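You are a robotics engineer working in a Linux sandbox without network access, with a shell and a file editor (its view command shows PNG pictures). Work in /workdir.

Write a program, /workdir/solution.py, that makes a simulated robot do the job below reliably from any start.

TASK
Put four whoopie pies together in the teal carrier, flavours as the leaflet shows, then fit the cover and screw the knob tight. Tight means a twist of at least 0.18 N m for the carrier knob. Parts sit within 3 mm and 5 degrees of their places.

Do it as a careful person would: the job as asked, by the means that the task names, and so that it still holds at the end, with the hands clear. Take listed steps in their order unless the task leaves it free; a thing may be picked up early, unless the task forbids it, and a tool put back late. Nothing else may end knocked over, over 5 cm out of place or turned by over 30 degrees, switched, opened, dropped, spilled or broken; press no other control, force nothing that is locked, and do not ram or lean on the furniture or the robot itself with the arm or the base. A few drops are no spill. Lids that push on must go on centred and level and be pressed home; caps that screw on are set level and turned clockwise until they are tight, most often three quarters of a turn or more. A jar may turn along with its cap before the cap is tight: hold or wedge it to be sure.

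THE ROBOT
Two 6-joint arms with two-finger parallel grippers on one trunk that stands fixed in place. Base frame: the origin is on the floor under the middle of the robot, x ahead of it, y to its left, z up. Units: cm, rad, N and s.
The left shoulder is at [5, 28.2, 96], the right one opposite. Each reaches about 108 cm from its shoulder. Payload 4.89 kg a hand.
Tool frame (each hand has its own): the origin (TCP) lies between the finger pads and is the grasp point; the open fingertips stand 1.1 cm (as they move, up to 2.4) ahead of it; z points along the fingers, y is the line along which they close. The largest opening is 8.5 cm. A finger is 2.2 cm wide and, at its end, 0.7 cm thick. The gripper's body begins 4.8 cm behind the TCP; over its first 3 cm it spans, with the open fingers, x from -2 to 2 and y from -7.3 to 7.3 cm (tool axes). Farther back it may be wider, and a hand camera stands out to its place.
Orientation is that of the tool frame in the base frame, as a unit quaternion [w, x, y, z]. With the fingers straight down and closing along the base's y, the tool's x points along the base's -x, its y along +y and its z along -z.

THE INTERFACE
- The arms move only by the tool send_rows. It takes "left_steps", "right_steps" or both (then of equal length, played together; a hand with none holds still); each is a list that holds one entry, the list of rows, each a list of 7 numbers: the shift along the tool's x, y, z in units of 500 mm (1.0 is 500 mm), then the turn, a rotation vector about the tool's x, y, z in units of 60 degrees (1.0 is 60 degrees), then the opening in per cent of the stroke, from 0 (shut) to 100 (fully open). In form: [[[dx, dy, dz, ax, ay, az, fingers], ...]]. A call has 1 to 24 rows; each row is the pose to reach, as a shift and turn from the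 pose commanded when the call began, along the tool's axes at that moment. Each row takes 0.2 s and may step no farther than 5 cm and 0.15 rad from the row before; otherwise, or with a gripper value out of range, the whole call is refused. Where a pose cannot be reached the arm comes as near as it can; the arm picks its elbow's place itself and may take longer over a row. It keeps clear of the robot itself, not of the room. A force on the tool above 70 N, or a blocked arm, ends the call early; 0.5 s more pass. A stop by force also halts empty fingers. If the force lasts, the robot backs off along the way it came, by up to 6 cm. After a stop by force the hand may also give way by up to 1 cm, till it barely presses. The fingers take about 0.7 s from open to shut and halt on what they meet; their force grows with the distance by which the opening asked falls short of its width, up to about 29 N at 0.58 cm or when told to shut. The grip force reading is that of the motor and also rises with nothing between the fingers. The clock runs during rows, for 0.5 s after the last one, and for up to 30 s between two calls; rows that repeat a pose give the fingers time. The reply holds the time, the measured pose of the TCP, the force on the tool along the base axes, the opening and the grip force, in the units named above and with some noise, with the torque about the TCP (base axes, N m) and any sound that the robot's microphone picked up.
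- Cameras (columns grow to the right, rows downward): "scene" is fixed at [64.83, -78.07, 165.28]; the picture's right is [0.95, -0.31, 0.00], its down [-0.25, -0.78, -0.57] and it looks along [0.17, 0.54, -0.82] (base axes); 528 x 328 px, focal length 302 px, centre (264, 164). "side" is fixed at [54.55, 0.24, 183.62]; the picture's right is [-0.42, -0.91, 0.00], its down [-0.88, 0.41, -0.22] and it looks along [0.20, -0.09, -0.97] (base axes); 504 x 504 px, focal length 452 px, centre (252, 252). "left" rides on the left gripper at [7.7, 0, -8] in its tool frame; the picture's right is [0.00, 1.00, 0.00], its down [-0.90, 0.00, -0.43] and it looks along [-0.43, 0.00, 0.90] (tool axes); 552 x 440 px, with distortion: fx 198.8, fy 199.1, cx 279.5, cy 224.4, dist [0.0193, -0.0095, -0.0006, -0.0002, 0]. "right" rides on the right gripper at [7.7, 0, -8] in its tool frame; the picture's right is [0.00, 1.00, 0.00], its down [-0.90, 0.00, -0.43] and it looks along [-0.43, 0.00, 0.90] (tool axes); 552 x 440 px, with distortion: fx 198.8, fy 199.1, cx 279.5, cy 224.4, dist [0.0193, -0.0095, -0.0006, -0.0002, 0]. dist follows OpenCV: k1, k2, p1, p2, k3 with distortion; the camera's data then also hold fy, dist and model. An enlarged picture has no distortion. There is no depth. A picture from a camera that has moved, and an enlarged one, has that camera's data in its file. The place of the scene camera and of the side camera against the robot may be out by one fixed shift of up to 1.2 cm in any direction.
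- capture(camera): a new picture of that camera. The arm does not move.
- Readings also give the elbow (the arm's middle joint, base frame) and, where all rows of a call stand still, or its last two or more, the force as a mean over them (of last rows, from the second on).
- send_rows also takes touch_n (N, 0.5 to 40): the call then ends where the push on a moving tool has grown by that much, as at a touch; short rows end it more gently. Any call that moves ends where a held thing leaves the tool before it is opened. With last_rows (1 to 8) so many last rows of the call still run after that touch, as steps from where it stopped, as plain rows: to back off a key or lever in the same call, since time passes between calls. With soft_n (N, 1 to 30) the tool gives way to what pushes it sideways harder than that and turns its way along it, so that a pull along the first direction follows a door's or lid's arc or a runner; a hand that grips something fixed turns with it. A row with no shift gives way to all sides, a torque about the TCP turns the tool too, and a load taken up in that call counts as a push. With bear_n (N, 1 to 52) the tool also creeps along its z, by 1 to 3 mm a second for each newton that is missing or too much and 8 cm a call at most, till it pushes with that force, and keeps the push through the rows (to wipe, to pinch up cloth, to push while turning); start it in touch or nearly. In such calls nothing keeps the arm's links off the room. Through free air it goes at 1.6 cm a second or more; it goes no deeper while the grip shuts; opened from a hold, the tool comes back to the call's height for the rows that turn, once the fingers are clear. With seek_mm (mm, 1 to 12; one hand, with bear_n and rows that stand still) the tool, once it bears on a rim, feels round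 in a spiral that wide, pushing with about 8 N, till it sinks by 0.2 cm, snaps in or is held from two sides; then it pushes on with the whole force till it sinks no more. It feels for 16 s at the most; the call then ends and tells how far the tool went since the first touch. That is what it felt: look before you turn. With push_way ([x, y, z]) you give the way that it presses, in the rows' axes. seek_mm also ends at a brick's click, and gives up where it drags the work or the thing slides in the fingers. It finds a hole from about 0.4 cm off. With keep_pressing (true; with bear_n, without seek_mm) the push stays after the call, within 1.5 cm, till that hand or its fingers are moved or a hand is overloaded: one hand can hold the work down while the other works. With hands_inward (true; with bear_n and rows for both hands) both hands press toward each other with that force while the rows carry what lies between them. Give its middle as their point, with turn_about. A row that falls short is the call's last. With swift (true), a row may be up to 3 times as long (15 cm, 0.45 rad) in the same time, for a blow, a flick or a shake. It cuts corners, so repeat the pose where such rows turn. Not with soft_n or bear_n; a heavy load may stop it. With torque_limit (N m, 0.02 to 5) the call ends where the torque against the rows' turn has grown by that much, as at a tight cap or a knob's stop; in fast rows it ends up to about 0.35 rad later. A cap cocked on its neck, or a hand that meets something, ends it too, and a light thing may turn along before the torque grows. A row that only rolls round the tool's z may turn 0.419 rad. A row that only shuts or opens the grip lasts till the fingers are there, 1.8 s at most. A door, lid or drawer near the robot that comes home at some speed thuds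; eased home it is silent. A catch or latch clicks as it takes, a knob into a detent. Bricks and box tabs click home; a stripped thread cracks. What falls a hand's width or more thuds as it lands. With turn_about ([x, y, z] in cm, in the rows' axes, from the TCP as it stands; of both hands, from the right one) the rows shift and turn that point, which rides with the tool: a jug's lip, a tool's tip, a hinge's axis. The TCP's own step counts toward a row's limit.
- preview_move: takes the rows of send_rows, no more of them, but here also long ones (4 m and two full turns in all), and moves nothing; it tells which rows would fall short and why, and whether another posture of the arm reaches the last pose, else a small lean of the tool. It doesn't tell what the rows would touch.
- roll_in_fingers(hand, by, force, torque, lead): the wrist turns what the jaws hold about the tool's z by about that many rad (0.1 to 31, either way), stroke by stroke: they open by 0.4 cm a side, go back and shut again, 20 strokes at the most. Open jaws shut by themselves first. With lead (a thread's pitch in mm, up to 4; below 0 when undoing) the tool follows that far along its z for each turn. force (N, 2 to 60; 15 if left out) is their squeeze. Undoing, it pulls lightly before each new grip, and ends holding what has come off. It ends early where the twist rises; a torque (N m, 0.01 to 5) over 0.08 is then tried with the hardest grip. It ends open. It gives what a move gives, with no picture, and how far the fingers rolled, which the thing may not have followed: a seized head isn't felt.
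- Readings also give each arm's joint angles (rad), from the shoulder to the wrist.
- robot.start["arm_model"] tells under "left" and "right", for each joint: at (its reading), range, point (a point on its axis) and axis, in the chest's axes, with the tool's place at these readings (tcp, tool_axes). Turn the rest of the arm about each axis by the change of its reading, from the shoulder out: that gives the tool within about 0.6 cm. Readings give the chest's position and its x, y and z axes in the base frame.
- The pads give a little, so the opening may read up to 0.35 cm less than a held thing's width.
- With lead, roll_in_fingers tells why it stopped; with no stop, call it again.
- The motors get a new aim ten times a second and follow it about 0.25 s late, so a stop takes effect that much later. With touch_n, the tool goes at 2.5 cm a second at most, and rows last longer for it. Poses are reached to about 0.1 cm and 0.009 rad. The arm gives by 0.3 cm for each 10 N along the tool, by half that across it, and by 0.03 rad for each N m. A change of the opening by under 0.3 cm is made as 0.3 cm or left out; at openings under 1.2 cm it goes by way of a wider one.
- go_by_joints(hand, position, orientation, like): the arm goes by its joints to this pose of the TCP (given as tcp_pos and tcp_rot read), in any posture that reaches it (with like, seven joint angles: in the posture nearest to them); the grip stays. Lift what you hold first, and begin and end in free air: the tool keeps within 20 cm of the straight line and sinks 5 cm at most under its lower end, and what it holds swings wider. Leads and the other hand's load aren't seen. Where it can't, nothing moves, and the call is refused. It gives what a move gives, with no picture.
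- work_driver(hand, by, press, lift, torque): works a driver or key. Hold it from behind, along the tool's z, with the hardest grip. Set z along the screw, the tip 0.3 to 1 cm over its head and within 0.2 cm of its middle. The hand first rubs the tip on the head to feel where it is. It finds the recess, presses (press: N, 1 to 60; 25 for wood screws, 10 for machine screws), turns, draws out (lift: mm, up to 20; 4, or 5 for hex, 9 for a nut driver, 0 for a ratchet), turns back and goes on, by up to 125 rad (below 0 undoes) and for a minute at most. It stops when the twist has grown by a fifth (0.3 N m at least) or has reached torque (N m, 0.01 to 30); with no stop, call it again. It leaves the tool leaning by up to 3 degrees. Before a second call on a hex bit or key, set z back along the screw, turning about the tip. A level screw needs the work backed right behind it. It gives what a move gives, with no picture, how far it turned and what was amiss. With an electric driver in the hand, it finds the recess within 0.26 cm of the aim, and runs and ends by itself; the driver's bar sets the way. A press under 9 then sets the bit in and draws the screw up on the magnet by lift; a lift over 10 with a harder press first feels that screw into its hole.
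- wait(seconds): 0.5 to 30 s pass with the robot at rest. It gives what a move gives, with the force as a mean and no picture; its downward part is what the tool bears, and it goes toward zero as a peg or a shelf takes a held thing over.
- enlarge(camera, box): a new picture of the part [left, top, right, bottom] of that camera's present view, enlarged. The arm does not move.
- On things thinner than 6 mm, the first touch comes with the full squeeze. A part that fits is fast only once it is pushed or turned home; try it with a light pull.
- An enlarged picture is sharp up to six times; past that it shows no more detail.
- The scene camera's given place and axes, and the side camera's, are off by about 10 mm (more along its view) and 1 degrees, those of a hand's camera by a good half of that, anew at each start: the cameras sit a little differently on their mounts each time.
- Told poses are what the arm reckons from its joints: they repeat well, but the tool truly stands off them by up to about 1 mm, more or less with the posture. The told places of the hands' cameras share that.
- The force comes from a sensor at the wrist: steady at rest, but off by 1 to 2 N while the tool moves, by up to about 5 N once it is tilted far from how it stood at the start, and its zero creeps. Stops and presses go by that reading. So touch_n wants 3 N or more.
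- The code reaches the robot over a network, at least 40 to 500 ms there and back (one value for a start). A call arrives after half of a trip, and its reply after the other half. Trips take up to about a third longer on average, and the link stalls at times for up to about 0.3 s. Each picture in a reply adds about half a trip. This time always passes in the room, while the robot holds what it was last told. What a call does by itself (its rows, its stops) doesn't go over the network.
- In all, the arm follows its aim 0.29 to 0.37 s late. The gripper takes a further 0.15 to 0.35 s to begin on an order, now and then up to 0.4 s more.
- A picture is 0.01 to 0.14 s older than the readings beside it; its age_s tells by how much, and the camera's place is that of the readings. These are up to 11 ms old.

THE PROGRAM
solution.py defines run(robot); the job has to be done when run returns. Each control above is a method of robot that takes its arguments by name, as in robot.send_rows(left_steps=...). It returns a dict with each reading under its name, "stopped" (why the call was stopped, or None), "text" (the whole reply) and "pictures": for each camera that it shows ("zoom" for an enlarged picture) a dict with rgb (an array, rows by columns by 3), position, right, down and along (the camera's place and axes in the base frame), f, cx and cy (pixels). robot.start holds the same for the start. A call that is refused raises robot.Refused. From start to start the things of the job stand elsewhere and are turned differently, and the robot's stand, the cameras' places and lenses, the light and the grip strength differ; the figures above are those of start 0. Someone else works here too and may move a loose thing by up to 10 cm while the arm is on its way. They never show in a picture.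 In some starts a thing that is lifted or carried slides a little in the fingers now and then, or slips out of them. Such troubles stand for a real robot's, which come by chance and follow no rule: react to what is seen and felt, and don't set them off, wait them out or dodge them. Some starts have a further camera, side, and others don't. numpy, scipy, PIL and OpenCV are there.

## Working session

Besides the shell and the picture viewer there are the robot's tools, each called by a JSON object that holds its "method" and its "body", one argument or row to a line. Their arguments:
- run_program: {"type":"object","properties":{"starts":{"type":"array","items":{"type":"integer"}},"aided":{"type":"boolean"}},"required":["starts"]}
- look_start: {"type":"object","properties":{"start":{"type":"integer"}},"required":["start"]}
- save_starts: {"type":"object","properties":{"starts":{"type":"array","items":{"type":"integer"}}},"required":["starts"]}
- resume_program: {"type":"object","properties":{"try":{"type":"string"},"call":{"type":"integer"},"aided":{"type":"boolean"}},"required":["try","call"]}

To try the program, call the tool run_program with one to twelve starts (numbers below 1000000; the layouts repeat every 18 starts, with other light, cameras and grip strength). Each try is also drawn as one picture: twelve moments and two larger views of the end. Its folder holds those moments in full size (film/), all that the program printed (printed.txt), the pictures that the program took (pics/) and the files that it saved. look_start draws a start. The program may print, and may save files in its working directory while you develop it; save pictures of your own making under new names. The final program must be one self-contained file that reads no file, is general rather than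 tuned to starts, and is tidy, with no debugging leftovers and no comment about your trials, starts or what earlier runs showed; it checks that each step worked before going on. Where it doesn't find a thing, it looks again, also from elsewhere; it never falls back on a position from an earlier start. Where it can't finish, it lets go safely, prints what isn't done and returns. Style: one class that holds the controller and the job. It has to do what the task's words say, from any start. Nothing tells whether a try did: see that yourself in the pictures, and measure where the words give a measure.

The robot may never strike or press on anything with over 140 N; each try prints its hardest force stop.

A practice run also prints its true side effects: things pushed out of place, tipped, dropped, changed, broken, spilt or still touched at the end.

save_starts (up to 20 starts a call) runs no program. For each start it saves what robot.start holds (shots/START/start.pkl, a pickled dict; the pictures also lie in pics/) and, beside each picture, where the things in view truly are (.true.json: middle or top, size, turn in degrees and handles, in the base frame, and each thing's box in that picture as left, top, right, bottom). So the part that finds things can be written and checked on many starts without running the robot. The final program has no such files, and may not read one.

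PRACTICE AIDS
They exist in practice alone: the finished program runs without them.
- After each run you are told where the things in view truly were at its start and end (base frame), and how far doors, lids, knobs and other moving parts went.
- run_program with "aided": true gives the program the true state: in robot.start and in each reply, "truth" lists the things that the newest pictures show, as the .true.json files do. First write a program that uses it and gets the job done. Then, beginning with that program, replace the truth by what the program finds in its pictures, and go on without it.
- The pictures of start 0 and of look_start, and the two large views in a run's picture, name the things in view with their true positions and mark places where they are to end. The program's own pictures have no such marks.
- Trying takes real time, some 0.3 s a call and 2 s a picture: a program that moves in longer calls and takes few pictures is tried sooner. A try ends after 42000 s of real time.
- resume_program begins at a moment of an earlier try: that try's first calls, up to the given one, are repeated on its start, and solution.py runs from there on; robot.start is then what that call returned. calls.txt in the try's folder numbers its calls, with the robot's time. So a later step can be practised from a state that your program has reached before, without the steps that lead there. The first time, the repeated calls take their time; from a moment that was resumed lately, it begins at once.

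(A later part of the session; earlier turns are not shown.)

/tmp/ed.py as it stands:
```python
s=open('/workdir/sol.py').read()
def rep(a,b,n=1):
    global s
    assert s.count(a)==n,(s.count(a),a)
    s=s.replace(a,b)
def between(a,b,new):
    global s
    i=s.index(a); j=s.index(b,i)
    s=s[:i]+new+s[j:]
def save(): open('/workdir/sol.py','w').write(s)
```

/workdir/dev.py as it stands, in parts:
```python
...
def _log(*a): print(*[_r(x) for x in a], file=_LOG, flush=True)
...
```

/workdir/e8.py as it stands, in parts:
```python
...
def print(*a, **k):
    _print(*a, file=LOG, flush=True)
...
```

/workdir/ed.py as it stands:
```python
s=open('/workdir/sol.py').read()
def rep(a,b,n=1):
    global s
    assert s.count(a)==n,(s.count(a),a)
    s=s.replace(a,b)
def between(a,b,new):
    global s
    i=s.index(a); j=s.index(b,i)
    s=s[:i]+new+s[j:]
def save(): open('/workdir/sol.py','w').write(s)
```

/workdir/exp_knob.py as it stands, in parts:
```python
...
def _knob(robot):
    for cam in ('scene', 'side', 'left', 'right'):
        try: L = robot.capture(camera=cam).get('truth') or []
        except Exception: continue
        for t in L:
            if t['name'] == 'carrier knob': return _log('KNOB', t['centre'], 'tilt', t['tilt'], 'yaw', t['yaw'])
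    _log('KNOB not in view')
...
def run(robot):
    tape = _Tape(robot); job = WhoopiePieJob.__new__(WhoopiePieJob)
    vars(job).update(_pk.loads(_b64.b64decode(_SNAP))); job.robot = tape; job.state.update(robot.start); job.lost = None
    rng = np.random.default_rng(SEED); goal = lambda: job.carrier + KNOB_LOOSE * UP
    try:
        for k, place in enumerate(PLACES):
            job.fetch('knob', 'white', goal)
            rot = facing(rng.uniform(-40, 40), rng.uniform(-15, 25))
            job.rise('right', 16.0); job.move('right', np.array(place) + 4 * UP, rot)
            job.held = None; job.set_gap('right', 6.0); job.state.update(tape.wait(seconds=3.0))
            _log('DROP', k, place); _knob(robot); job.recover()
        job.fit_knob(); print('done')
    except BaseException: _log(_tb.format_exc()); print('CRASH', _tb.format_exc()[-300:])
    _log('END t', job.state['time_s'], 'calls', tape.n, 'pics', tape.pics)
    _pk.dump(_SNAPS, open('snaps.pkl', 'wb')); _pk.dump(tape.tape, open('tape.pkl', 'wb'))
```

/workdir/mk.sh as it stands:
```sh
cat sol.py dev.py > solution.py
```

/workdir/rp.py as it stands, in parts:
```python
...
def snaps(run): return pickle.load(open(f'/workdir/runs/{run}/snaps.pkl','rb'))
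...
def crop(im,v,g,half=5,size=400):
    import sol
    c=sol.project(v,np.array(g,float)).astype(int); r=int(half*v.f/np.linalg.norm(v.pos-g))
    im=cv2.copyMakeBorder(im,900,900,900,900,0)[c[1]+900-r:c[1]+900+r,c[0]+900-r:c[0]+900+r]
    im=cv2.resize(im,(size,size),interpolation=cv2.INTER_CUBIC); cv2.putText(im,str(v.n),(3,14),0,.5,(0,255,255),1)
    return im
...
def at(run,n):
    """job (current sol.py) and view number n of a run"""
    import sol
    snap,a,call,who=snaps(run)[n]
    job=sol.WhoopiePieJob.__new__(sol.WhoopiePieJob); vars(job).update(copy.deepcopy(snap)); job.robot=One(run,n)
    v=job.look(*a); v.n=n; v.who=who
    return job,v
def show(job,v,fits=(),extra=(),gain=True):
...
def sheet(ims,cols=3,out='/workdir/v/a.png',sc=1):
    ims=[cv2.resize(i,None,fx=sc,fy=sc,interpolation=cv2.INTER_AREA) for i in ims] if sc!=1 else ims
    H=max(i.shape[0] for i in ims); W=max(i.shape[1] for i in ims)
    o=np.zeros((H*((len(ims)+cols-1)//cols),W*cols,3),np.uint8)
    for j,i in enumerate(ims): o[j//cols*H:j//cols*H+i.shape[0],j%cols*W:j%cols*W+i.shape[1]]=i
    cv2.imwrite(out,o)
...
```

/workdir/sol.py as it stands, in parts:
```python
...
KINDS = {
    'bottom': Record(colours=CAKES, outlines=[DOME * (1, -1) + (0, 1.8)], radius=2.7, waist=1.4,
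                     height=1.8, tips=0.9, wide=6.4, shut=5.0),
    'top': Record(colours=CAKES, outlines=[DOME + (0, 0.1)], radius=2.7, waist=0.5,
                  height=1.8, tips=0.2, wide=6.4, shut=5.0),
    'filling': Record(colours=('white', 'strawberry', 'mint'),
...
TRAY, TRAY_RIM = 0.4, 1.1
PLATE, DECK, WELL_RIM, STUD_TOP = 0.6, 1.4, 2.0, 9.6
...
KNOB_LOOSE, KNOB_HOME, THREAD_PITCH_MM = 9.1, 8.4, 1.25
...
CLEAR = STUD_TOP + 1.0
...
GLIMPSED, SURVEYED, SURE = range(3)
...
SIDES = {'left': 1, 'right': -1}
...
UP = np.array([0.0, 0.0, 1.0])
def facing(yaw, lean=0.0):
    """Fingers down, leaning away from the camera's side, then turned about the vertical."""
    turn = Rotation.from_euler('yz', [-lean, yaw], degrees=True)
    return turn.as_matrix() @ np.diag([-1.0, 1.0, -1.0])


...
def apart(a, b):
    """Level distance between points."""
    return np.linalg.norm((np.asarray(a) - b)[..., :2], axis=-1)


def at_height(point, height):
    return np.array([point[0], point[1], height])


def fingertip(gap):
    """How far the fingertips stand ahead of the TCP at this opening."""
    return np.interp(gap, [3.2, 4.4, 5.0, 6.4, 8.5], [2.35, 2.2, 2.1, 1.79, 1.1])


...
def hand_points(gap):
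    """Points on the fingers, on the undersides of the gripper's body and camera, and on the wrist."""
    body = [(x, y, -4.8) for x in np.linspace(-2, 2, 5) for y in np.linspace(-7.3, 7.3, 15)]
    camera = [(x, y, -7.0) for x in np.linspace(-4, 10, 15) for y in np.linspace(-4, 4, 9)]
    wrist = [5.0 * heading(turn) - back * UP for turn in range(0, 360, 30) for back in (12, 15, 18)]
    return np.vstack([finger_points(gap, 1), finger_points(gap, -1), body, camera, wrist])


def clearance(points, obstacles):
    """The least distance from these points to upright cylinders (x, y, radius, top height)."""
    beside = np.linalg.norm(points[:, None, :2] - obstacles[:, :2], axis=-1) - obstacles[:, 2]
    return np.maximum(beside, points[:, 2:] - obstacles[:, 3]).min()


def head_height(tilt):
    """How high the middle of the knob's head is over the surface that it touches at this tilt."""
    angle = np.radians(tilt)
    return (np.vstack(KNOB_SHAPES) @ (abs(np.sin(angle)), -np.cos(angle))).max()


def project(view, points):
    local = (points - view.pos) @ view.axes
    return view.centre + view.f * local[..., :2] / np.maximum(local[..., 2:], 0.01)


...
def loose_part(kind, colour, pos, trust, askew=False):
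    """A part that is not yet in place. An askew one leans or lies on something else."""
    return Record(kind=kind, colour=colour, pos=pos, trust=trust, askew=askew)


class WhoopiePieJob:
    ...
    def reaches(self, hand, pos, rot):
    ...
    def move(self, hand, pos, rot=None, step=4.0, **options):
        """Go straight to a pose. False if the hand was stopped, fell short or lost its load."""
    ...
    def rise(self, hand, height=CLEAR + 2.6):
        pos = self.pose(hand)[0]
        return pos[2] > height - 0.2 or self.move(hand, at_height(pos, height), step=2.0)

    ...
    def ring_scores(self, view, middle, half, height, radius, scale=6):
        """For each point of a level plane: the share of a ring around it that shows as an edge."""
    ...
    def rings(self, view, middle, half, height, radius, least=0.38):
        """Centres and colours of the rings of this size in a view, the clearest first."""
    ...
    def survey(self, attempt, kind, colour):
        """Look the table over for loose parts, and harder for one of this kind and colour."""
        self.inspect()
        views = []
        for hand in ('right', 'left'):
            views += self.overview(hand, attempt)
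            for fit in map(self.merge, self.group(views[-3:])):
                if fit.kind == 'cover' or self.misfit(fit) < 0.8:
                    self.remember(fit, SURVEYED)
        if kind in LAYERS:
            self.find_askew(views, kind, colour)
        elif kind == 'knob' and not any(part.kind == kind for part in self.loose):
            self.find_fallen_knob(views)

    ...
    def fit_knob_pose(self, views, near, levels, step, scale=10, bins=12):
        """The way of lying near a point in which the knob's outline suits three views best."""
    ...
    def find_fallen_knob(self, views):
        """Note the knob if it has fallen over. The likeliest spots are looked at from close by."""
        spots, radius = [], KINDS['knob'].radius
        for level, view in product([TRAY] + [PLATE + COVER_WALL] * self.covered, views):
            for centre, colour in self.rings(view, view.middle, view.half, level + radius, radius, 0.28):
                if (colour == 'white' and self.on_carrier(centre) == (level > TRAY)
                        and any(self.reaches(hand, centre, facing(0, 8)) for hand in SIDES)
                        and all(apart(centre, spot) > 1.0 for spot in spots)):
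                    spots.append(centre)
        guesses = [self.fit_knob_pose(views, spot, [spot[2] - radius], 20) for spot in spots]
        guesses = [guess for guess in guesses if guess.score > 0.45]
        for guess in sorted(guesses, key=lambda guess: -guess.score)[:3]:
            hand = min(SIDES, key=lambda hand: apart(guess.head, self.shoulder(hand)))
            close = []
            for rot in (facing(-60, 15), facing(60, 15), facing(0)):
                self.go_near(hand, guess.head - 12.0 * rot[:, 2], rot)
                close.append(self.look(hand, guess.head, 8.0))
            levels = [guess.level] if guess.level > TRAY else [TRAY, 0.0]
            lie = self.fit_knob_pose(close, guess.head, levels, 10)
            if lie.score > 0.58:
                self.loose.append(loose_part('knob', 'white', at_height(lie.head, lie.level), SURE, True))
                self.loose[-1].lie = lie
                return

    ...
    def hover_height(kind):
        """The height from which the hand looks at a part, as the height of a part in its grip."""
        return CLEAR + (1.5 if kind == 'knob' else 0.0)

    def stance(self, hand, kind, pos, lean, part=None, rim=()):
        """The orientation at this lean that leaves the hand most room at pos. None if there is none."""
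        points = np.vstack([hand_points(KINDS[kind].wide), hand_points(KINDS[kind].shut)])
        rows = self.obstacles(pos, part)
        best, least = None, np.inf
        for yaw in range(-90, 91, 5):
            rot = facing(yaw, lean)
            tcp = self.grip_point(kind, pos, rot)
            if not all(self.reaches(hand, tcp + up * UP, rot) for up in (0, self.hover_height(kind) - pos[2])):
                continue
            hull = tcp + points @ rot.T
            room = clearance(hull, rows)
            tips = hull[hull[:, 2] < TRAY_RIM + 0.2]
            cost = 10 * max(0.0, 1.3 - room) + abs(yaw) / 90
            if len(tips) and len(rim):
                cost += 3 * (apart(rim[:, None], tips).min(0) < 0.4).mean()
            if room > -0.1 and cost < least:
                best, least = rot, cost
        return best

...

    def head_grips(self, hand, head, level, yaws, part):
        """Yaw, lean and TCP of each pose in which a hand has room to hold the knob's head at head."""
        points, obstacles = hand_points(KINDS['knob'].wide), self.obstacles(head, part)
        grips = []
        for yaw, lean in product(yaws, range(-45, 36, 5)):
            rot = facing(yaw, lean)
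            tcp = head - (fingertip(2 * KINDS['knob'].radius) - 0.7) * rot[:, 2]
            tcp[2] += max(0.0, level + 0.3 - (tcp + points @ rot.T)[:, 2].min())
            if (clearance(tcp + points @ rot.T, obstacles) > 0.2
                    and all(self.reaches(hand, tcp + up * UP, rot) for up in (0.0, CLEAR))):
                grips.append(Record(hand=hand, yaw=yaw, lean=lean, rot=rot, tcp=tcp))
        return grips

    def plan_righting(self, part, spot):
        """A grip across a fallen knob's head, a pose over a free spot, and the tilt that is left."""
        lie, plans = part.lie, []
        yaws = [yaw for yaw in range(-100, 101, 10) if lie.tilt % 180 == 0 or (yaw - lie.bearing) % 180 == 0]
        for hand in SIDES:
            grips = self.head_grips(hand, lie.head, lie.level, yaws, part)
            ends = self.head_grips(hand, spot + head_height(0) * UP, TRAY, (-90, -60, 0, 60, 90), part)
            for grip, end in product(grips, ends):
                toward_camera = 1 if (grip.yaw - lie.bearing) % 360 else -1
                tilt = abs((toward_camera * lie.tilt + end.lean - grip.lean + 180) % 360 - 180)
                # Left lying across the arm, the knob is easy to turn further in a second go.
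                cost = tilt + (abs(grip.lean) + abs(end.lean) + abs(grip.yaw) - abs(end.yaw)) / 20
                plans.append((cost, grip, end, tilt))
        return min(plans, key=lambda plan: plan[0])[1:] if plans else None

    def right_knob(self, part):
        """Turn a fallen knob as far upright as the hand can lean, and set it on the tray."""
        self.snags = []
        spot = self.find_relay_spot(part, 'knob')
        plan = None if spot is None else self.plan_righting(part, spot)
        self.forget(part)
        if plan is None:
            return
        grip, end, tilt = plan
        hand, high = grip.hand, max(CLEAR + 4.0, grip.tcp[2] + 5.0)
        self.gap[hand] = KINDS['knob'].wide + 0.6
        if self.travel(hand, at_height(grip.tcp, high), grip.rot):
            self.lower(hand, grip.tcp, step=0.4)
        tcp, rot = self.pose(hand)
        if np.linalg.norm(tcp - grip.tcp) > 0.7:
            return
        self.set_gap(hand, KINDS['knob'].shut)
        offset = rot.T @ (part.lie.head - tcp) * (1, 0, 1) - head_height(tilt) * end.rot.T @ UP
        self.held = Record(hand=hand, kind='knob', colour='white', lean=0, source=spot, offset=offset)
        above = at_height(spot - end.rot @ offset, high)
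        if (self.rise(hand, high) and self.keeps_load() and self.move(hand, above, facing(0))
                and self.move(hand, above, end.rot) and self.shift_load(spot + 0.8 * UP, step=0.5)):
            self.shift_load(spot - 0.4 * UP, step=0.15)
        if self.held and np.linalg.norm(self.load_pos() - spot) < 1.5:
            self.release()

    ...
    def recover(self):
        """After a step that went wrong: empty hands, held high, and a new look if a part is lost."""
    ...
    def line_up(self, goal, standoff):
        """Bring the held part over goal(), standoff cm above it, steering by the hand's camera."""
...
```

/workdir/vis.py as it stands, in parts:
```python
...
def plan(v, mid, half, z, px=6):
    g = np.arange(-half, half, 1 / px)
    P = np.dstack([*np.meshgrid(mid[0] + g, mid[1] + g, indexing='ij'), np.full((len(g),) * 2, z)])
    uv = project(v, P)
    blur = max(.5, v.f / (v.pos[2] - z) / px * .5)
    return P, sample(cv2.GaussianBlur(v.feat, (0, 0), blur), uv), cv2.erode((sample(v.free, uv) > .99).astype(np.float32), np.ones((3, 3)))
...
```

```bash
cd /workdir && grep -v "sight_carrier\|inspect\|knob_pose 20\|sight_part\|~ move\|release\|find_relay\|^recover\|find_fallen" runs/032_start68/log.txt | sed "s/{'right.*//; s/the force on the tool changed by as much as was asked; the c//" | cut -c1-150 | awk '/DROP 3/{p=1} p' | head -130
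```

```text
DROP 3 [73, 1, 12]
KNOB [79.20, 1.20, 75.50] tilt 180 yaw 70.00
survey 0 knob white t 2185.40
    knob_pose 10 view170 <h=[79.0, 1.29, 1.25] l=0.40 t=180 b=0 s=0.73>
survey -> = None <knob white [79.0, 1.29, 0.4] t=2> 
right_knob <knob white [79.0, 1.29, 0.4] t=2> t 2235.10
 plan_righting -> <knob white [79.0, 1.29, 0.4] t=2> [66.33, 12.42, 0.4] = [<h=left y=-20 l=35>, <h=left y=-90 l=-45>, 100]
      ! call 590 t 2249.90 stopped in row 8 (left hand):   [78.13, 1.59, 77.34] gap 5.45 0.20 F [-0.40, 0.50, 0.70] T [-0.05, -0.02, -0.05] 
      ! call 597 t 2270.40 stopped in row 6 (left hand):   [66.36, 10.47, 77.77] gap 3.20 15.70 F [1.20, 0.40, 2.10] T [-0.25, 0.09, 0.15] 
KNOB [66.90, 10.70, 75.90] tilt 67 yaw 2.00
survey 0 knob white t 2276.40
    knob_pose 10 view181 <h=[66.92, 11.39, 2.15] l=0.40 t=69 b=80 s=0.75>
survey -> = None <knob white [66.92, 11.39, 0.4] t=2> 
right_knob <knob white [66.92, 11.39, 0.4] t=2> t 2330.60
 plan_righting -> <knob white [66.92, 11.39, 0.4] t=2> [68.08, 17.92, 0.4] = [<h=left y=80 l=-45>, <h=left y=-90 l=25>, 1]
      ! call 638 t 2371.20 stopped in row 8 (left hand):   [68.11, 18.62, 78.19] gap 3.40 15.10 F [-1.70, 0.50, 1.00] T [-0.05, -0.14, 0.06] 
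KNOB [68.00, 18.00, 75.90] tilt 0 yaw -160.00
survey 0 knob white t 2376.90
    knob_pose 10 view192 <h=[67.96, 18.1, 2.55] l=0.40 t=0 b=0 s=0.84>
survey -> = None <knob white [67.96, 18.1, 0.4] t=2> 
right_knob <knob white [67.96, 18.1, 0.4] t=2> t 2431.20
 plan_righting -> <knob white [67.96, 18.1, 0.4] t=2> [65.58, 11.92, 0.4] = [<h=left y=0 l=0>, <h=left y=-90 l=0>, 0]
      ! call 677 t 2464.90 stopped in row 8 (left hand):   [65.51, 11.93, 78.22] gap 3.27 14.80 F [0.10, 0.10, 0.90] T [0.02, 0.04, 0.02] 
KNOB [65.60, 11.90, 75.90] tilt 0 yaw 106.00
survey 0 knob white t 2470.70
survey -> = None <knob white [65.4, 11.94, 0.4] t=1> 
pick right <knob white [65.4, 11.94, 0.4] t=1> knob 0 t 2502.00
pick -> = True [-0.05, -0.0, 3.93] 3.27 17.90 yaw-0 lean-0
 squeezes -> right = False
sight_load -> view203 = False
DROP 4 [74, -10, 12]
KNOB [74.70, 20.80, 75.90] tilt 67 yaw -28.00
 survey 0 knob white t 2552.00
    knob_pose 10 view213 <h=[75.0, 21.23, 2.15] l=0.40 t=69 b=50 s=0.74>
 survey -> = None <knob white [75.0, 21.23, 0.4] t=2> 
right_knob <knob white [75.0, 21.23, 0.4] t=2> t 2598.40
 plan_righting -> <knob white [75.0, 21.23, 0.4] t=2> [66.33, 12.42, 0.4] = [<h=left y=50 l=-45>, <h=left y=-90 l=25>, 1]
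      ! call 754 t 2634.90 stopped in row 8 (left hand):   [66.32, 13.07, 77.97] gap 3.37 16.20 F [-0.30, 0.50, 0.70] T [-0.01, 0.03, -0.03] 
KNOB [66.20, 12.50, 75.90] tilt 0 yaw -160.00
survey 0 knob white t 2640.90
survey -> = None <knob white [66.08, 12.62, 0.4] t=1> 
pick right <knob white [66.08, 12.62, 0.4] t=1> knob 0 t 2670.90
pick -> = True [0.02, -0.0, 3.92] 3.33 15.90 yaw0 lean-0
DROP 5 [77.20, -14.40, 12]
KNOB [83.80, -10.60, 82.50] tilt 180 yaw 40.00
survey 0 knob white t 2714.80
    knob_pose 10 view233 <h=[83.87, -10.54, 7.75] l=6.90 t=180 b=0 s=0.80>
survey -> = None <knob white [83.87, -10.54, 6.9] t=2> 
right_knob <knob white [83.87, -10.54, 6.9] t=2> t 2765.30
 plan_righting -> <knob white [83.87, -10.54, 6.9] t=2> [66.33, 12.17, 0.4] = [<h=left y=0 l=35>, <h=left y=-90 l=-45>, 100]
      ! call 827 t 2801.70 stopped in row 8 (left hand):   [66.33, 10.47, 77.30] gap 3.33 17.60 F [3.10, -0.30, 2.20] T [-0.15, 0.26, 0.32] 
KNOB [66.80, 10.10, 75.90] tilt 67 yaw 35.00
survey 0 knob white t 2807.50
    knob_pose 10 view244 <h=[66.85, 10.77, 2.15] l=0.40 t=69 b=80 s=0.77>
survey -> = None <knob white [66.85, 10.77, 0.4] t=2> 
right_knob <knob white [66.85, 10.77, 0.4] t=2> t 2860.50
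 plan_righting -> <knob white [66.85, 10.77, 0.4] t=2> [67.33, 18.17, 0.4] = [<h=left y=80 l=-45>, <h=left y=-90 l=25>, 1]
      ! call 867 t 2898.10 stopped in row 8 (left hand):   [67.35, 18.80, 78.13] gap 3.37 16.30 F [-0.80, 0.60, 1.50] T [0.05, -0.05, 0.03] 
KNOB [67.40, 18.20, 75.90] tilt 0 yaw -112.00
survey 0 knob white t 2903.90
survey -> = None <knob white [67.2, 18.16, 0.4] t=1> 
pick right <knob white [67.2, 18.16, 0.4] t=1> knob 0 t 2934.20
pick -> = True [0.02, 0.0, 3.95] 3.37 17.80 yaw-0 lean0
      ! call 901 t 2971.50  thud [72.03, 11.98, 90.14] gap 6.04 0.10 F [0.90, -0.80, 0.90] T [0.14, 0.19, -0.02] 
DROP 6 [72, 12, 12]
KNOB [72.10, 17.00, 75.90] tilt 67 yaw -33.00
survey 0 knob white t 2976.80
    knob_pose 10 view264 <h=[71.87, 17.75, 2.15] l=0.40 t=69 b=100 s=0.76>
survey -> = None <knob white [71.87, 17.75, 0.4] t=2> 
right_knob <knob white [71.87, 17.75, 0.4] t=2> t 3024.90
 plan_righting -> <knob white [71.87, 17.75, 0.4] t=2> [66.33, 12.42, 0.4] = [<h=left y=-80 l=25>, <h=left y=-90 l=-45>, 1]
      ! call 938 t 3062.10 stopped in row 7 (left hand):   [66.33, 11.26, 77.90] gap 3.37 16.10 F [2.60, 0.50, 2.20] T [-0.24, 0.18, 0.28] 
KNOB [66.40, 12.40, 75.90] tilt 0 yaw -69.00
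survey 0 knob white t 3067.80
    knob_pose 10 view275 <h=[66.3, 12.5, 2.55] l=0.40 t=0 b=0 s=0.85>
survey -> = None <knob white [66.3, 12.5, 0.4] t=2> 
right_knob <knob white [66.3, 12.5, 0.4] t=2> t 3119.70
 plan_righting -> <knob white [66.3, 12.5, 0.4] t=2> [73.58, 10.92, 0.4] = [<h=left y=0 l=0>, <h=left y=-90 l=0>, 0]
      ! call 976 t 3152.80 stopped in row 9 (left hand):   [73.56, 10.94, 78.11] gap 3.37 17.90 F [0.50, 0.40, 0.80] T [-0.05, 0.10, -0.01] 
KNOB [73.60, 11.00, 75.90] tilt 0 yaw -160.00
survey 0 knob white t 3158.60
survey -> = None <knob white [73.5, 11.03, 0.4] t=1> 
pick right <knob white [73.5, 11.03, 0.4] t=1> knob 0 t 3192.10
pick -> = True [0.03, -0.0, 3.91] 3.33 18.10 yaw-0 lean-0
      ! call 1013 t 3231.30  thud [64.03, -3.02, 86.12] gap 6.04 0.00 F [2.10, -0.60, 0.90] T [0.10, 0.33, -0.05] 
DROP 7 [64, -3, 8]
KNOB [76.70, -0.60, 75.50] tilt 67 yaw 148.00
fit_knob t 3238.70
 survey 0 knob white t 3238.70
    knob_pose 10 view295 <h=[76.11, -0.72, 2.15] l=0.40 t=69 b=200 s=0.70>
 survey -> = None <knob white [76.11, -0.72, 0.4] t=2> 
 right_knob <knob white [76.11, -0.72, 0.4] t=2> t 3288.80
  plan_righting -> <knob white [76.11, -0.72, 0.4] t=2> [66.33, 12.42, 0.4] = None
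KNOB [76.70, -0.60, 75.50] tilt 67 yaw 148.00
 recover t 3297.20
 survey 0 knob white t 3297.20
    knob_pose 10 view306 <h=[76.08, -0.78, 2.15] l=0.40 t=69 b=200 s=0.70>
 survey -> = None <knob white [76.08, -0.78, 0.4] t=2> 
 right_knob <knob white [76.08, -0.78, 0.4] t=2> t 3356.20
  plan_righting -> <knob white [76.08, -0.78, 0.4] t=2> [66.33, 12.17, 0.4] = None
KNOB [76.70, -0.60, 75.50] tilt 67 yaw 148.00
 recover t 3364.60
 survey 0 knob white t 3364.60
    knob_pose 10 view317 <h=[76.07, -0.75, 2.15] l=0.40 t=69 b=200 s=0.70>
 survey -> = None <knob white [76.07, -0.75, 0.4] t=2> 
 right_knob <knob white [76.07, -0.75, 0.4] t=2> t 3424.90
  plan_righting -> <knob white [76.07, -0.75, 0.4] t=2> [66.33, 12.42, 0.4] = None
KNOB [76.70, -0.60, 75.50] tilt 67 yaw 148.00
 recover t 3431.70
 survey 0 knob white t 3431.70
    knob_pose 10 view328 <h=[76.11, -0.78, 2.15] l=0.40 t=69 b=200 s=0.69>
 survey -> = None <knob white [76.11, -0.78, 0.4] t=2> 
 right_knob <knob white [76.11, -0.78, 0.4] t=2> t 3487.10
  plan_righting -> <knob white [76.11, -0.78, 0.4] t=2> [66.33, 12.42, 0.4] = None
KNOB [76.70, -0.60, 75.50] tilt 67 yaw 148.00
 recover t 3495.50
 survey 0 knob white t 3495.50
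    knob_pose 10 view339 <h=[76.03, -0.7, 2.15] l=0.40 t=69 b=190 s=0.69>
 survey -> = None <knob white [76.03, -0.7, 0.4] t=2> 
 right_knob <knob white [76.03, -0.7, 0.4] t=2> t 3556.40
  plan_righting -> <knob white [76.03, -0.7, 0.4] t=2> [66.33, 12.42, 0.4] = None
KNOB [76.70, -0.60, 75.50] tilt 67 yaw 148.00
 recover t 3564.80
 survey 0 knob white t 3564.80
    knob_pose 10 view350 <h=[76.09, -0.68, 2.15] l=0.40 t=69 b=200 s=0.70>
 survey -> = None <knob white [76.09, -0.68, 0.4] t=2> 
 right_knob <knob white [76.09, -0.68, 0.4] t=2> t 3628.60
  plan_righting -> <knob white [76.09, -0.68, 0.4] t=2> [66.33, 12.42, 0.4] = None
KNOB [76.70, -0.60, 75.50] tilt 67 yaw 148.00
 recover t 3637.00
```

```bash
cd /workdir && cat > e.py <<'EOF'
exec(open('/workdir/ed.py').read())
rep("""        elif kind == 'knob' and not any(part.kind == kind for part in self.loose):
            self.find_fallen_knob(views)""","""        elif kind == 'knob':
            self.find_fallen_knob(views)""")
rep('''"""Note the knob if it has fallen over. The likeliest spots are looked at from close by."""
        spots, radius = [], KINDS['knob'].radius
''','''"""Note where a lost knob lies, and which way up. The likeliest spots are seen from close by."""
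        radius = KINDS['knob'].radius
        spots = [self.carrier + (KNOB_LOOSE + radius) * UP]
''')
rep("""                self.loose.append(loose_part('knob', 'white', at_height(lie.head, lie.level), SURE, True))
                self.loose[-1].lie = lie
                return""","""                knob = loose_part('knob', 'white', at_height(lie.head, lie.level), SURE, askew=lie.tilt > 0)
                knob.lie = lie
                self.loose = [part for part in self.loose if part.kind != 'knob'] + [knob]
                return""")
between("    def head_grips(self","    def right_knob(",'''    def head_grips(self, hand, head, level, yaws, part):
        """Each pose in which a hand has room to hold the knob's head at head."""
        points, obstacles = hand_points(KINDS['knob'].wide), self.obstacles(head, part)
        grips = []
        for yaw, lean in product(yaws, range(-45, 36, 5)):
            rot = facing(yaw, lean)
            tcp = head - (fingertip(2 * KINDS['knob'].radius) - 0.7) * rot[:, 2]
            tcp[2] += max(0.0, level + 0.3 - (tcp + points @ rot.T)[:, 2].min())
            if (clearance(tcp + points @ rot.T, obstacles) > 0.2
                    and all(self.reaches(hand, tcp + up * UP, rot) for up in (0.0, CLEAR))):
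                grips.append(Record(hand=hand, yaw=yaw, lean=lean, rot=rot, tcp=tcp))
        return grips

    def plan_righting(self, part, spot):
        """A grip on a fallen knob's head, a pose over a free spot, and the tilt that is left."""
        lie, plans = part.lie, []
        axis = Rotation.from_euler('yz', [lie.tilt, lie.bearing], degrees=True).apply(UP)
        for hand in SIDES:
            grips = self.head_grips(hand, lie.head, lie.level, range(-100, 101, 10), part)
            ends = self.head_grips(hand, spot + head_height(0) * UP, TRAY, (-90, -60, 0, 60, 90), part)
            for grip, end in product(grips, ends):
                tilt = np.degrees(np.arccos(np.clip(end.rot[2] @ grip.rot.T @ axis, -1.0, 1.0)))
                skew = abs(axis @ grip.rot[:, 1])
                # Left lying across the arm, the knob is easy to turn further in a second go.
                strain = abs(grip.lean) + abs(end.lean) + abs(grip.yaw) - abs(end.yaw)
                plans.append((tilt + 300 * skew + strain / 20, grip, end, tilt))
        return min(plans, key=lambda plan: plan[0])[1:] if plans else None

''')
save()
EOF
python3 e.py && cat > q.py <<'EOF'
from rp import *
import sol,time
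from sol import *
run='032_start68'
for n,head,tilt,b in ((295,[76.11,-.72,2.15],69,200),(10,[83.53,23.54,2.15],69,250),(119,[66,12.5,1.25],180,0),(181,[66.92,11.39,2.15],69,80)):
    job=at(run,n)[0]; job.snags=[]; t=time.time()
    part=loose_part('knob','white',at_height(head,.4),2,True); part.lie=Record(head=np.array(head),tilt=tilt,bearing=b,level=.4)
    g,e,tl=job.plan_righting(part,np.array([66.3,18.4,.4])); print(n,g.hand,g.yaw,g.lean,e.yaw,e.lean,round(tl),round(time.time()-t,1))
for ns in ((2,3,4,5,6,7),(227,228,229,230,225,226)):
    V=[at(run,n)[1] for n in ns]; job=at(run,ns[-1])[0]
    print([v.who for v in V], job.fit_knob_pose(V,job.carrier+10.8*UP,[9.1],20))
EOF
python3 q.py; grep -n "view29[2-5]" runs/032_start68/log.txt | head -3 | cut -c1-150
```

```text
295 left 40 -30 -90 -45 55 0.3
10 left 70 35 90 -35 1 0.4
119 left 0 -45 -90 35 100 0.6
181 left 80 -40 -90 30 1 0.6
['overview', 'overview', 'overview', 'overview', 'overview', 'overview'] namespace(head=array([ 76.18674736, -13.25333369,  10.85075054]), level=9.1, tilt=69, bearing=100, score=np.float32(0.4985353))
['overview', 'overview', 'overview', 'overview', 'overview', 'overview'] namespace(head=array([ 76.13824033, -13.42786056,  11.25      ]), level=9.1, tilt=0, bearing=0, score=np.float32(0.49334195))
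473:    knob_pose 20 view292 <h=[76.11, -0.82, 2.15] l=0.40 t=69 b=200 s=0.61>
474:    knob_pose 20 view292 <h=[97.95, -20.16, 1.25] l=0.40 t=180 b=0 s=0.41>
475:    knob_pose 20 view292 <h=[76.02, -0.03, 2.55] l=0.40 t=0 b=0 s=0.41>
```

```bash
cd /workdir && python3 - <<'EOF'
s=open('exp_knob.py').read()
s=s.replace("""            job.rise('right', 16.0); job.move('right', np.array(place) + 4 * UP, rot)
""","""            if place is None: job.line_up(goal, 0.8)
            else: job.rise('right', 16.0); job.move('right', np.array(place) + 4 * UP, rot)
""").replace("_log('DROP', k, place); _knob(robot); job.recover()","_log('DROP', k, place); _knob(robot); job.recover()")
open('exp_knob.py','w').write(s)
EOF
cat sol.py dev.py exp_knob.py > solution.py && cat >> solution.py <<'EOF'
SEED = 2
PLACES = [None,(76,-1,4),(73,1,12),(66,-2,8)]
EOF
python3 -c "import ast;ast.parse(open('solution.py').read())"
```

```text
(no output)
```

{"method": "resume_program", "body": {
  "try": "030_start68",
  "call": 476,
  "aided": true
}}

```text
start 68: the program ran to its end; ended at 2548 s after 762 calls; force stops 0; side effects: none; picture: runs/033_start68/film.png
truly, at the start (base frame, cm): pie carrier middle [77.2, -14.5, 78.8], turned -87.0 degrees; chocolate cake cap middle [74.6, 10.5, 75.3], turned 169.0 degrees; marshmallow filling middle [82.1, -31.6, 75.0], turned -89.0 degrees; chocolate cake cap middle [76.1, 18.9, 75.3], turned -101.0 degrees; red velvet cake cap middle [66.1, 12.1, 75.3], turned -151.0 degrees; marshmallow filling middle [65.5, -39.9, 75.0], turned -89.0 degrees; red velvet cake cap middle [84.6, 17.3, 75.3], turned -31.0 degrees; chocolate cake cap middle [77.7, 27.4, 75.3], turned -111.0 degrees; mint filling middle [65.3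, -31.9, 75.0], turned -89.0 degrees; chocolate cake cap middle [69.3, 29.0, 75.3], turned 39.0 degrees; vanilla cake cap middle [67.7, 20.5, 75.3], turned -71.0 degrees; strawberry filling middle [73.6, -31.8, 75.0], turned -89.0 degrees; vanilla cake cap middle [83.0, 8.9, 75.3], turned 109.0 degrees; carrier cover middle [79.3, -48.0, 78.3], turned -89.0 degrees; carrier knob middle [86.2, 25.8, 75.9], turned -101.0 degrees; cake tray middle [76.1, 18.9, 74.5], turned -101.0 degrees
truly, at the end (base frame, cm): pie carrier middle [77.2, -14.7, 78.8], turned -88.0 degrees; chocolate cake cap middle [81.6, -18.8, 76.3], turned 168.0 degrees; chocolate cake cap middle [81.6, -18.8, 79.4], turned -145.0 degrees; red velvet cake cap middle [73.1, -19.1, 76.3], turned -151.0 degrees; red velvet cake cap middle [73.2, -19.1, 79.4], turned -20.0 degrees; chocolate cake cap middle [72.8, -10.7, 76.3], turned -108.0 degrees; mint filling middle [81.5, -18.8, 77.8], turned -85.0 degrees; chocolate cake cap middle [72.8, -10.5, 79.4], turned 11.0 degrees; vanilla cake cap middle [81.4, -10.3, 76.3], turned -72.0 degrees; strawberry filling middle [81.5, -10.2, 77.8], turned -54.0 degrees; vanilla cake cap middle [81.4, -10.3, 79.4], turned 118.0 degrees; carrier cover middle [77.3, -14.8, 78.5], turned -89.0 degrees; carrier knob middle [94.8, -35.3, 75.8], turned 121.0 degrees; leaflet middle [106.1, -21.8, 87.3], turned -91.0 degrees; cake tray middle [76.1, 18.9, 74.5], turned -101.0 degrees; filling tray middle [75.8, -43.2, 74.5], turned -89.0 degrees
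CRASH ast):
  File "solution.py", line 1595, in run
    job.fetch('knob', 'white', goal)
    ~~~~~~~~~^^^^^^^^^^^^^^^^^^^^^^^
  File "solution.py", line 1268, in fetch
    raise RuntimeError(f'the {colour} {kind} cannot be brought to its place')
RuntimeError: the white knob cannot be brought to its place
```

```bash
cd /workdir && grep -v "sight_carrier\|inspect\|knob_pose 20\|~ move\|release\|find_relay\|^recover\|find_fallen" runs/033_start68/log.txt | sed "s/{'right.*//; s/the force on the tool changed by as much as was asked; the c//" | cut -c1-170 | head -95
```

```text
survey 0 knob white t 950.20
    knob_pose 10 view10 <h=[83.54, 23.54, 2.15] l=0.40 t=69 b=250 s=0.80>
survey -> = None <knob white [83.54, 23.54, 0.4] t=2> 
right_knob <knob white [83.54, 23.54, 0.4] t=2> t 1003.80
 plan_righting -> <knob white [83.54, 23.54, 0.4] t=2> [66.33, 12.42, 0.4] = [<h=left y=70 l=35>, <h=left y=90 l=-35>, 1.00]
      ! call 38 t 1043.10 stopped in row 8 (left hand):   [66.20, 13.29, 77.83] gap 3.40 15.50 F [-0.80, -0.60, 0.90] T [0.10, -0.03, 0.02] 
KNOB [66.30, 12.50, 75.90] tilt 0 yaw 0.00
survey 0 knob white t 1048.90
    knob_pose 10 view21 <h=[66.2, 12.51, 2.55] l=0.40 t=0 b=0 s=0.84>
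survey -> = None <knob white [66.2, 12.51, 0.4] t=2> 
pick right <knob white [66.2, 12.51, 0.4] t=2> knob 0 t 1100.40
 sight_part -> right <knob white [66.31, 12.51, 0.4] t=2> knob 13.00 = view22
 sight_part -> right <knob white [66.31, 12.5, 0.4] t=2> knob 5.00 = view23
pick -> = True [0.02, -0.0, 3.98] 3.40 15.40 yaw-0 lean0
 squeezes -> right = True
sight_load -> view24 = True [0.09, 0.0, 3.98] 3.40 16.00
 squeezes -> right = True
sight_load -> view25 = True [0.07, 0.0, 3.98] 3.40 15.90
DROP 0 None
KNOB [77.20, -14.50, 84.60] tilt 0 yaw 1.00
survey 0 knob white t 1147.30
    knob_pose 10 view35 <h=[77.21, -14.44, 11.25] l=9.10 t=0 b=0 s=0.92>
survey -> = None <knob white [77.21, -14.44, 9.1] t=2> 
pick right <knob white [77.21, -14.44, 9.1] t=2> knob 0 t 1195.30
 sight_part -> right <knob white [77.22, -14.46, 9.1] t=2> knob 13.00 = view36
 sight_part -> right <knob white [77.21, -14.42, 9.1] t=2> knob 5.00 = view37
pick -> = True [0.02, 0.0, 3.93] 3.40 15.80 yaw-0 lean-0
DROP 1 [76, -1, 4]
KNOB [76.00, -3.00, 75.70] tilt 90 yaw 136.00
survey 0 knob white t 1228.40
    knob_pose 10 view47 <h=[76.39, -2.41, 2.08] l=0.40 t=90 b=50 s=0.68>
survey -> = None <knob white [76.39, -2.41, 0.4] t=2> 
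right_knob <knob white [76.39, -2.41, 0.4] t=2> t 1278.00
 plan_righting -> <knob white [76.39, -2.41, 0.4] t=2> [66.33, 12.42, 0.4] = [<h=left y=70 l=-45>, <h=left y=-90 l=35>, 22.27]
      ! call 161 t 1320.80 stopped in row 7 (left hand):   [66.32, 13.37, 78.28] gap 3.53 19.30 F [-1.00, 0.00, 0.80] T [0.09, -0.07, 0.05] 
KNOB [67.20, 12.40, 75.90] tilt 0 yaw -12.00
survey 0 knob white t 1326.80
    knob_pose 10 view58 <h=[67.2, 12.43, 2.55] l=0.40 t=0 b=0 s=0.83>
survey -> = None <knob white [67.2, 12.43, 0.4] t=2> 
pick right <knob white [67.2, 12.43, 0.4] t=2> knob 0 t 1376.40
 sight_part -> right <knob white [67.22, 12.43, 0.4] t=2> knob 13.00 = view59
 sight_part -> right <knob white [67.29, 12.42, 0.4] t=2> knob 5.00 = view60
pick -> = True [0.01, 0.0, 3.97] 3.33 15.90 yaw-0 lean0
      ! call 202 t 1413.70  thud [73.02, 1.03, 90.11] gap 6.01 0.00 F [0.40, -0.10, 1.80] T [0.02, 0.16, -0.02] 
DROP 2 [73, 1, 12]
KNOB [94.80, -35.30, 75.80] tilt 97 yaw 121.00
survey 0 knob white t 1419.00
    knob_pose 10 view70 <h=[75.83, -14.47, 11.25] l=9.10 t=0 b=0 s=0.58>
survey -> = None <knob white [75.83, -14.47, 9.1] t=2> 
pick right <knob white [75.83, -14.47, 9.1] t=2> knob 0 t 1469.10
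 sight_part -> right <knob white [75.83, -14.47, 9.1] t=2> knob 13.00 = None
pick -> = False
 survey 0 knob white t 1471.80
    knob_pose 10 view81 <h=[75.83, -14.46, 11.25] l=9.10 t=0 b=0 s=0.58>
 survey -> = None <knob white [75.83, -14.46, 9.1] t=2> 
pick right <knob white [75.83, -14.46, 9.1] t=2> knob 0 t 1525.80
 sight_part -> right <knob white [75.83, -14.46, 9.1] t=2> knob 13.00 = None
pick -> = False
 survey 0 knob white t 1528.40
    knob_pose 10 view92 <h=[75.95, -14.46, 11.25] l=9.10 t=0 b=0 s=0.57>
 survey -> = None  
survey 0 knob white t 1577.60
    knob_pose 10 view102 <h=[75.93, -14.44, 11.25] l=9.10 t=0 b=0 s=0.58>
survey -> = None  
survey 1 knob white t 1626.10
    knob_pose 10 view112 <h=[79.85, -17.62, 8.65] l=6.90 t=69 b=270 s=0.40>
survey -> = None  
survey 2 knob white t 1675.20
    knob_pose 10 view122 <h=[76.15, -14.78, 11.25] l=9.10 t=0 b=0 s=0.60>
survey -> = None <knob white [76.15, -14.78, 9.1] t=2> 
pick right <knob white [76.15, -14.78, 9.1] t=2> knob 0 t 1724.90
 sight_part -> right <knob white [76.15, -14.78, 9.1] t=2> knob 13.00 = None
pick -> = False
 survey 0 knob white t 1727.50
    knob_pose 10 view133 <h=[75.75, -14.48, 11.25] l=9.10 t=0 b=0 s=0.58>
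 survey -> = None  
survey 0 knob white t 1779.90
    knob_pose 10 view143 <h=[75.84, -14.66, 11.25] l=9.10 t=0 b=0 s=0.55>
survey -> = None  
survey 1 knob white t 1827.70
    knob_pose 10 view153 <h=[71.08, -16.99, 8.65] l=6.90 t=69 b=80 s=0.47>
survey -> = None  
survey 2 knob white t 1876.10
    knob_pose 10 view163 <h=[76.13, -14.78, 11.25] l=9.10 t=0 b=0 s=0.59>
survey -> = None <knob white [76.13, -14.78, 9.1] t=2> 
pick right <knob white [76.13, -14.78, 9.1] t=2> knob 0 t 1929.00
 sight_part -> right <knob white [76.13, -14.78, 9.1] t=2> knob 13.00 = None
pick -> = False
 survey 0 knob white t 1931.60
    knob_pose 10 view174 <h=[75.83, -14.48, 11.25] l=9.10 t=0 b=0 s=0.58>
 survey -> = None  
survey 0 knob white t 1980.90
    knob_pose 10 view184 <h=[75.82, -14.46, 11.25] l=9.10 t=0 b=0 s=0.59>
survey -> = None <knob white [75.82, -14.46, 9.1] t=2> 
pick right <knob white [75.82, -14.46, 9.1] t=2> knob 0 t 2027.60
```

```bash
cd /workdir && grep "knob_pose 20" runs/033_start68/log.txt | grep -E "h=\[9[3-6]" | head; cat > q.py <<'EOF'
from rp import *
import sol,time
from sol import *
run='033_start68'; S=snaps(run); p=np.array([94.8,-35.3,2.0]); ims=[]
for n in range(61,122):
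    if S[n][3]=='overview' and S[n][1][0]=='right':
        job,v=at(run,n); px=project(v,p)
        if (px>0).all() and (px<v.rgb.shape[1::-1]).all():
            g,sc=job.ring_scores(v,p,3,2.1,1.7); m=apart(g,p)<1.5
            R=job.rings(v,v.middle,38,2.1,1.7,.28)
            print(n,v.pos.round(),sc[m].max().round(2),[(i,c) for i,(q,c) in enumerate(R) if apart(q,p)<1.5],len(R))
            ims.append(crop(show(job,v),v,p,8,250))
sheet(ims[:8],4)
EOF
python3 q.py
```

```text
    knob_pose 20 view67 <h=[93.91, -35.37, 2.08] l=0.40 t=90 b=200 s=0.42>
    knob_pose 20 view67 <h=[93.98, -35.37, 2.08] l=0.40 t=90 b=200 s=0.42>
    knob_pose 20 view119 <h=[93.9, -35.46, 2.08] l=0.40 t=90 b=200 s=0.47>
    knob_pose 20 view119 <h=[94.02, -35.37, 2.08] l=0.40 t=90 b=200 s=0.47>
    knob_pose 20 view160 <h=[93.88, -35.37, 2.08] l=0.40 t=90 b=200 s=0.49>
    knob_pose 20 view160 <h=[93.95, -35.45, 2.08] l=0.40 t=90 b=200 s=0.50>
    knob_pose 20 view258 <h=[93.86, -35.37, 2.08] l=0.40 t=90 b=200 s=0.49>
    knob_pose 20 view258 <h=[93.9, -35.4, 2.08] l=0.40 t=90 b=200 s=0.50>
62 [68. -8. 37.] 0.37 [(8, 'white')] 27
63 [ 68. -26.  37.] 0.46 [(6, 'white')] 21
64 [ 68. -44.  37.] 0.51 [(2, 'white')] 25
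73 [68. -8. 37.] 0.41 [(6, 'white')] 21
74 [ 68. -26.  37.] 0.21 [] 19
75 [ 68. -44.  37.] 0.22 [] 23
84 [68. -8. 37.] 0.43 [(6, 'white')] 23
85 [ 68. -26.  37.] 0.21 [] 21
86 [ 68. -44.  37.] 0.23 [] 23
94 [68. -8. 37.] 0.4 [(7, 'white')] 24
95 [ 68. -26.  37.] 0.24 [] 21
96 [ 68. -44.  37.] 0.25 [] 23
106 [ 61. -32.  32.] 0.0 [] 28
114 [ 79. -17.  33.] 0.36 [(17, 'white')] 30
115 [ 79. -35.  33.] 0.41 [(9, 'white'), (12, 'white')] 29
116 [ 79. -53.  33.] 0.3 [] 12
```

View /workdir/v/a.png

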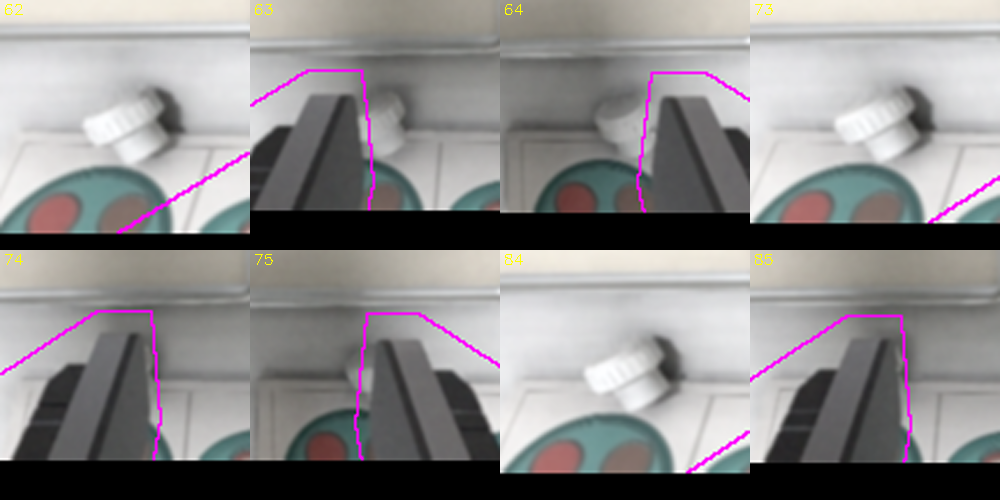

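```bash
cd /workdir && cat > e.py <<'EOF'
exec(open('/workdir/ed.py').read())
rep("""        guesses = [guess for guess in guesses if guess.score > 0.45]
        for guess in sorted(guesses, key=lambda guess: -guess.score)[:3]:
""","""        guesses = sorted((guess for guess in guesses if guess.score > 0.45), key=lambda guess: -guess.score)
        guesses = [guess for rank, guess in enumerate(guesses)
                   if all(apart(guess.head, better.head) > 1.5 for better in guesses[:rank])]
        for guess in guesses[:4]:
""")
rep("""            if lie.score > 0.58:
""","""            # The cover's bare hub looks much like a knob on the stud.
            if lie.score > (0.75 if guess.level > KNOB_HOME else 0.58):
""")
save()
EOF
python3 e.py && awk 'length>110{print FILENAME":"FNR": "length}' sol.py; python3 -m pyflakes sol.py 2>&1 | head; grep -n "def find_fallen_knob" -A 36 sol.py
```

```text
sol.py:970: 111
python3.13: No module named pyflakes
664:    def find_fallen_knob(self, views):
665-        """Note where a lost knob lies, and which way up. The likeliest spots are seen from close by."""
666-        radius = KINDS['knob'].radius
667-        spots = [self.carrier + (KNOB_LOOSE + radius) * UP]
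668-        for level, view in product([TRAY] + [PLATE + COVER_WALL] * self.covered, views):
669-            for centre, colour in self.rings(view, view.middle, view.half, level + radius, radius, 0.28):
670-                if (colour == 'white' and self.on_carrier(centre) == (level > TRAY)
671-                        and any(self.reaches(hand, centre, facing(0, 8)) for hand in SIDES)
672-                        and all(apart(centre, spot) > 1.0 for spot in spots)):
673-                    spots.append(centre)
674-        guesses = [self.fit_knob_pose(views, spot, [spot[2] - radius], 20) for spot in spots]
675-        guesses = sorted((guess for guess in guesses if guess.score > 0.45), key=lambda guess: -guess.score)
676-        guesses = [guess for rank, guess in enumerate(guesses)
677-                   if all(apart(guess.head, better.head) > 1.5 for better in guesses[:rank])]
678-        for guess in guesses[:4]:
679-            hand = min(SIDES, key=lambda hand: apart(guess.head, self.shoulder(hand)))
680-            close = []
681-            for rot in (facing(-60, 15), facing(60, 15), facing(0)):
682-                self.go_near(hand, guess.head - 12.0 * rot[:, 2], rot)
683-                close.append(self.look(hand, guess.head, 8.0))
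684-            levels = [guess.level] if guess.level > TRAY else [TRAY, 0.0]
685-            lie = self.fit_knob_pose(close, guess.head, levels, 10)
686-            # The cover's bare hub looks much like a knob on the stud.
687-            if lie.score > (0.75 if guess.level > KNOB_HOME else 0.58):
688-                knob = loose_part('knob', 'white', at_height(lie.head, lie.level), SURE, askew=lie.tilt > 0)
689-                knob.lie = lie
690-                self.loose = [part for part in self.loose if part.kind != 'knob'] + [knob]
691-                return
692-
693-    def find_table(self):
694-        """Find the table's height roughly, as the one at which the carrier has its true size."""
695-        for attempt in range(3):
696-            self.table = dict.fromkeys(SIDES, max(self.state['right_tcp_pos'][2], 103.0) - 29.0)
697-            views = self.overview('right', attempt)
698-            fits = [self.trace(view, 'carrier', centre) for view in views
699-                    for height in np.arange(-15.0, 15.0, 1.5)
700-                    for centre, colour in self.rings(view, view.middle, 30.0, height, 10.5)[:1]
```

```bash
cd /workdir && cat > e.py <<'EOF'
exec(open('/workdir/ed.py').read())
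rep("levels = [guess.level] if guess.level > TRAY else [TRAY, 0.0]","levels = [guess.level] if guess.level > DECK else [TRAY, 0.0]")
rep("""            if not all(self.reaches(hand, tcp + up * UP, rot) for up in (0, self.hover_height(kind) - pos[2])):
""","""            if not all(self.reaches(hand, tcp + up * UP, rot) for up in (0.0, lift)):
""")
rep("""        rows = self.obstacles(pos, part)
        best, least = None, np.inf
""","""        rows, lift = self.obstacles(pos, part), self.hover_height(kind) - pos[2]
        best, least = None, np.inf
""")
save()
EOF
python3 e.py && cp sol.py sol_v8.py && sh mk.sh && python3 -c "import ast;ast.parse(open('solution.py').read())"; cat acc.py | head -30
```

```text
import sys,re,glob,numpy as np
from rp import *
A={k:[] for k in range(3)}
for d in sorted(glob.glob('runs/%s_start*'%sys.argv[1])):
    run=d[5:]; S=snaps(run); snap=S[max(S)][0]
    if not snap['built']: continue
    E=np.full((4,3,2),np.nan)
    for l in open(d+'/log.txt'):
        m=re.match(r'TRUTH .* well ([0-3]) (\[.*\]) foot (\S+) tilt',l)
        if m and 'knob' not in l:
            z=float(m[3]); E[int(m[1]),0 if z<76.3 else 1 if z<77.8 else 2]=eval(m[2])
    if np.isnan(E).any(): print(run,'incomplete'); continue
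    M=np.array([[l.offset[:2] for l in st] for st in snap['stacks']])
    print(run,'true',E.mean(0).round(2).tolist(),'true-meas',(E-M).mean(0).round(2).tolist(),'max %.2f rel %.2f'%(np.linalg.norm(E,axis=-1).max(),np.linalg.norm(np.diff(E,axis=1),axis=-1).max()))
    for k in range(3): A[k]+=list(np.c_[E[:,k],(E-M)[:,k]])
for k in A: print(k,np.mean(A[k],0).round(3),np.std(A[k],0).round(3))
```

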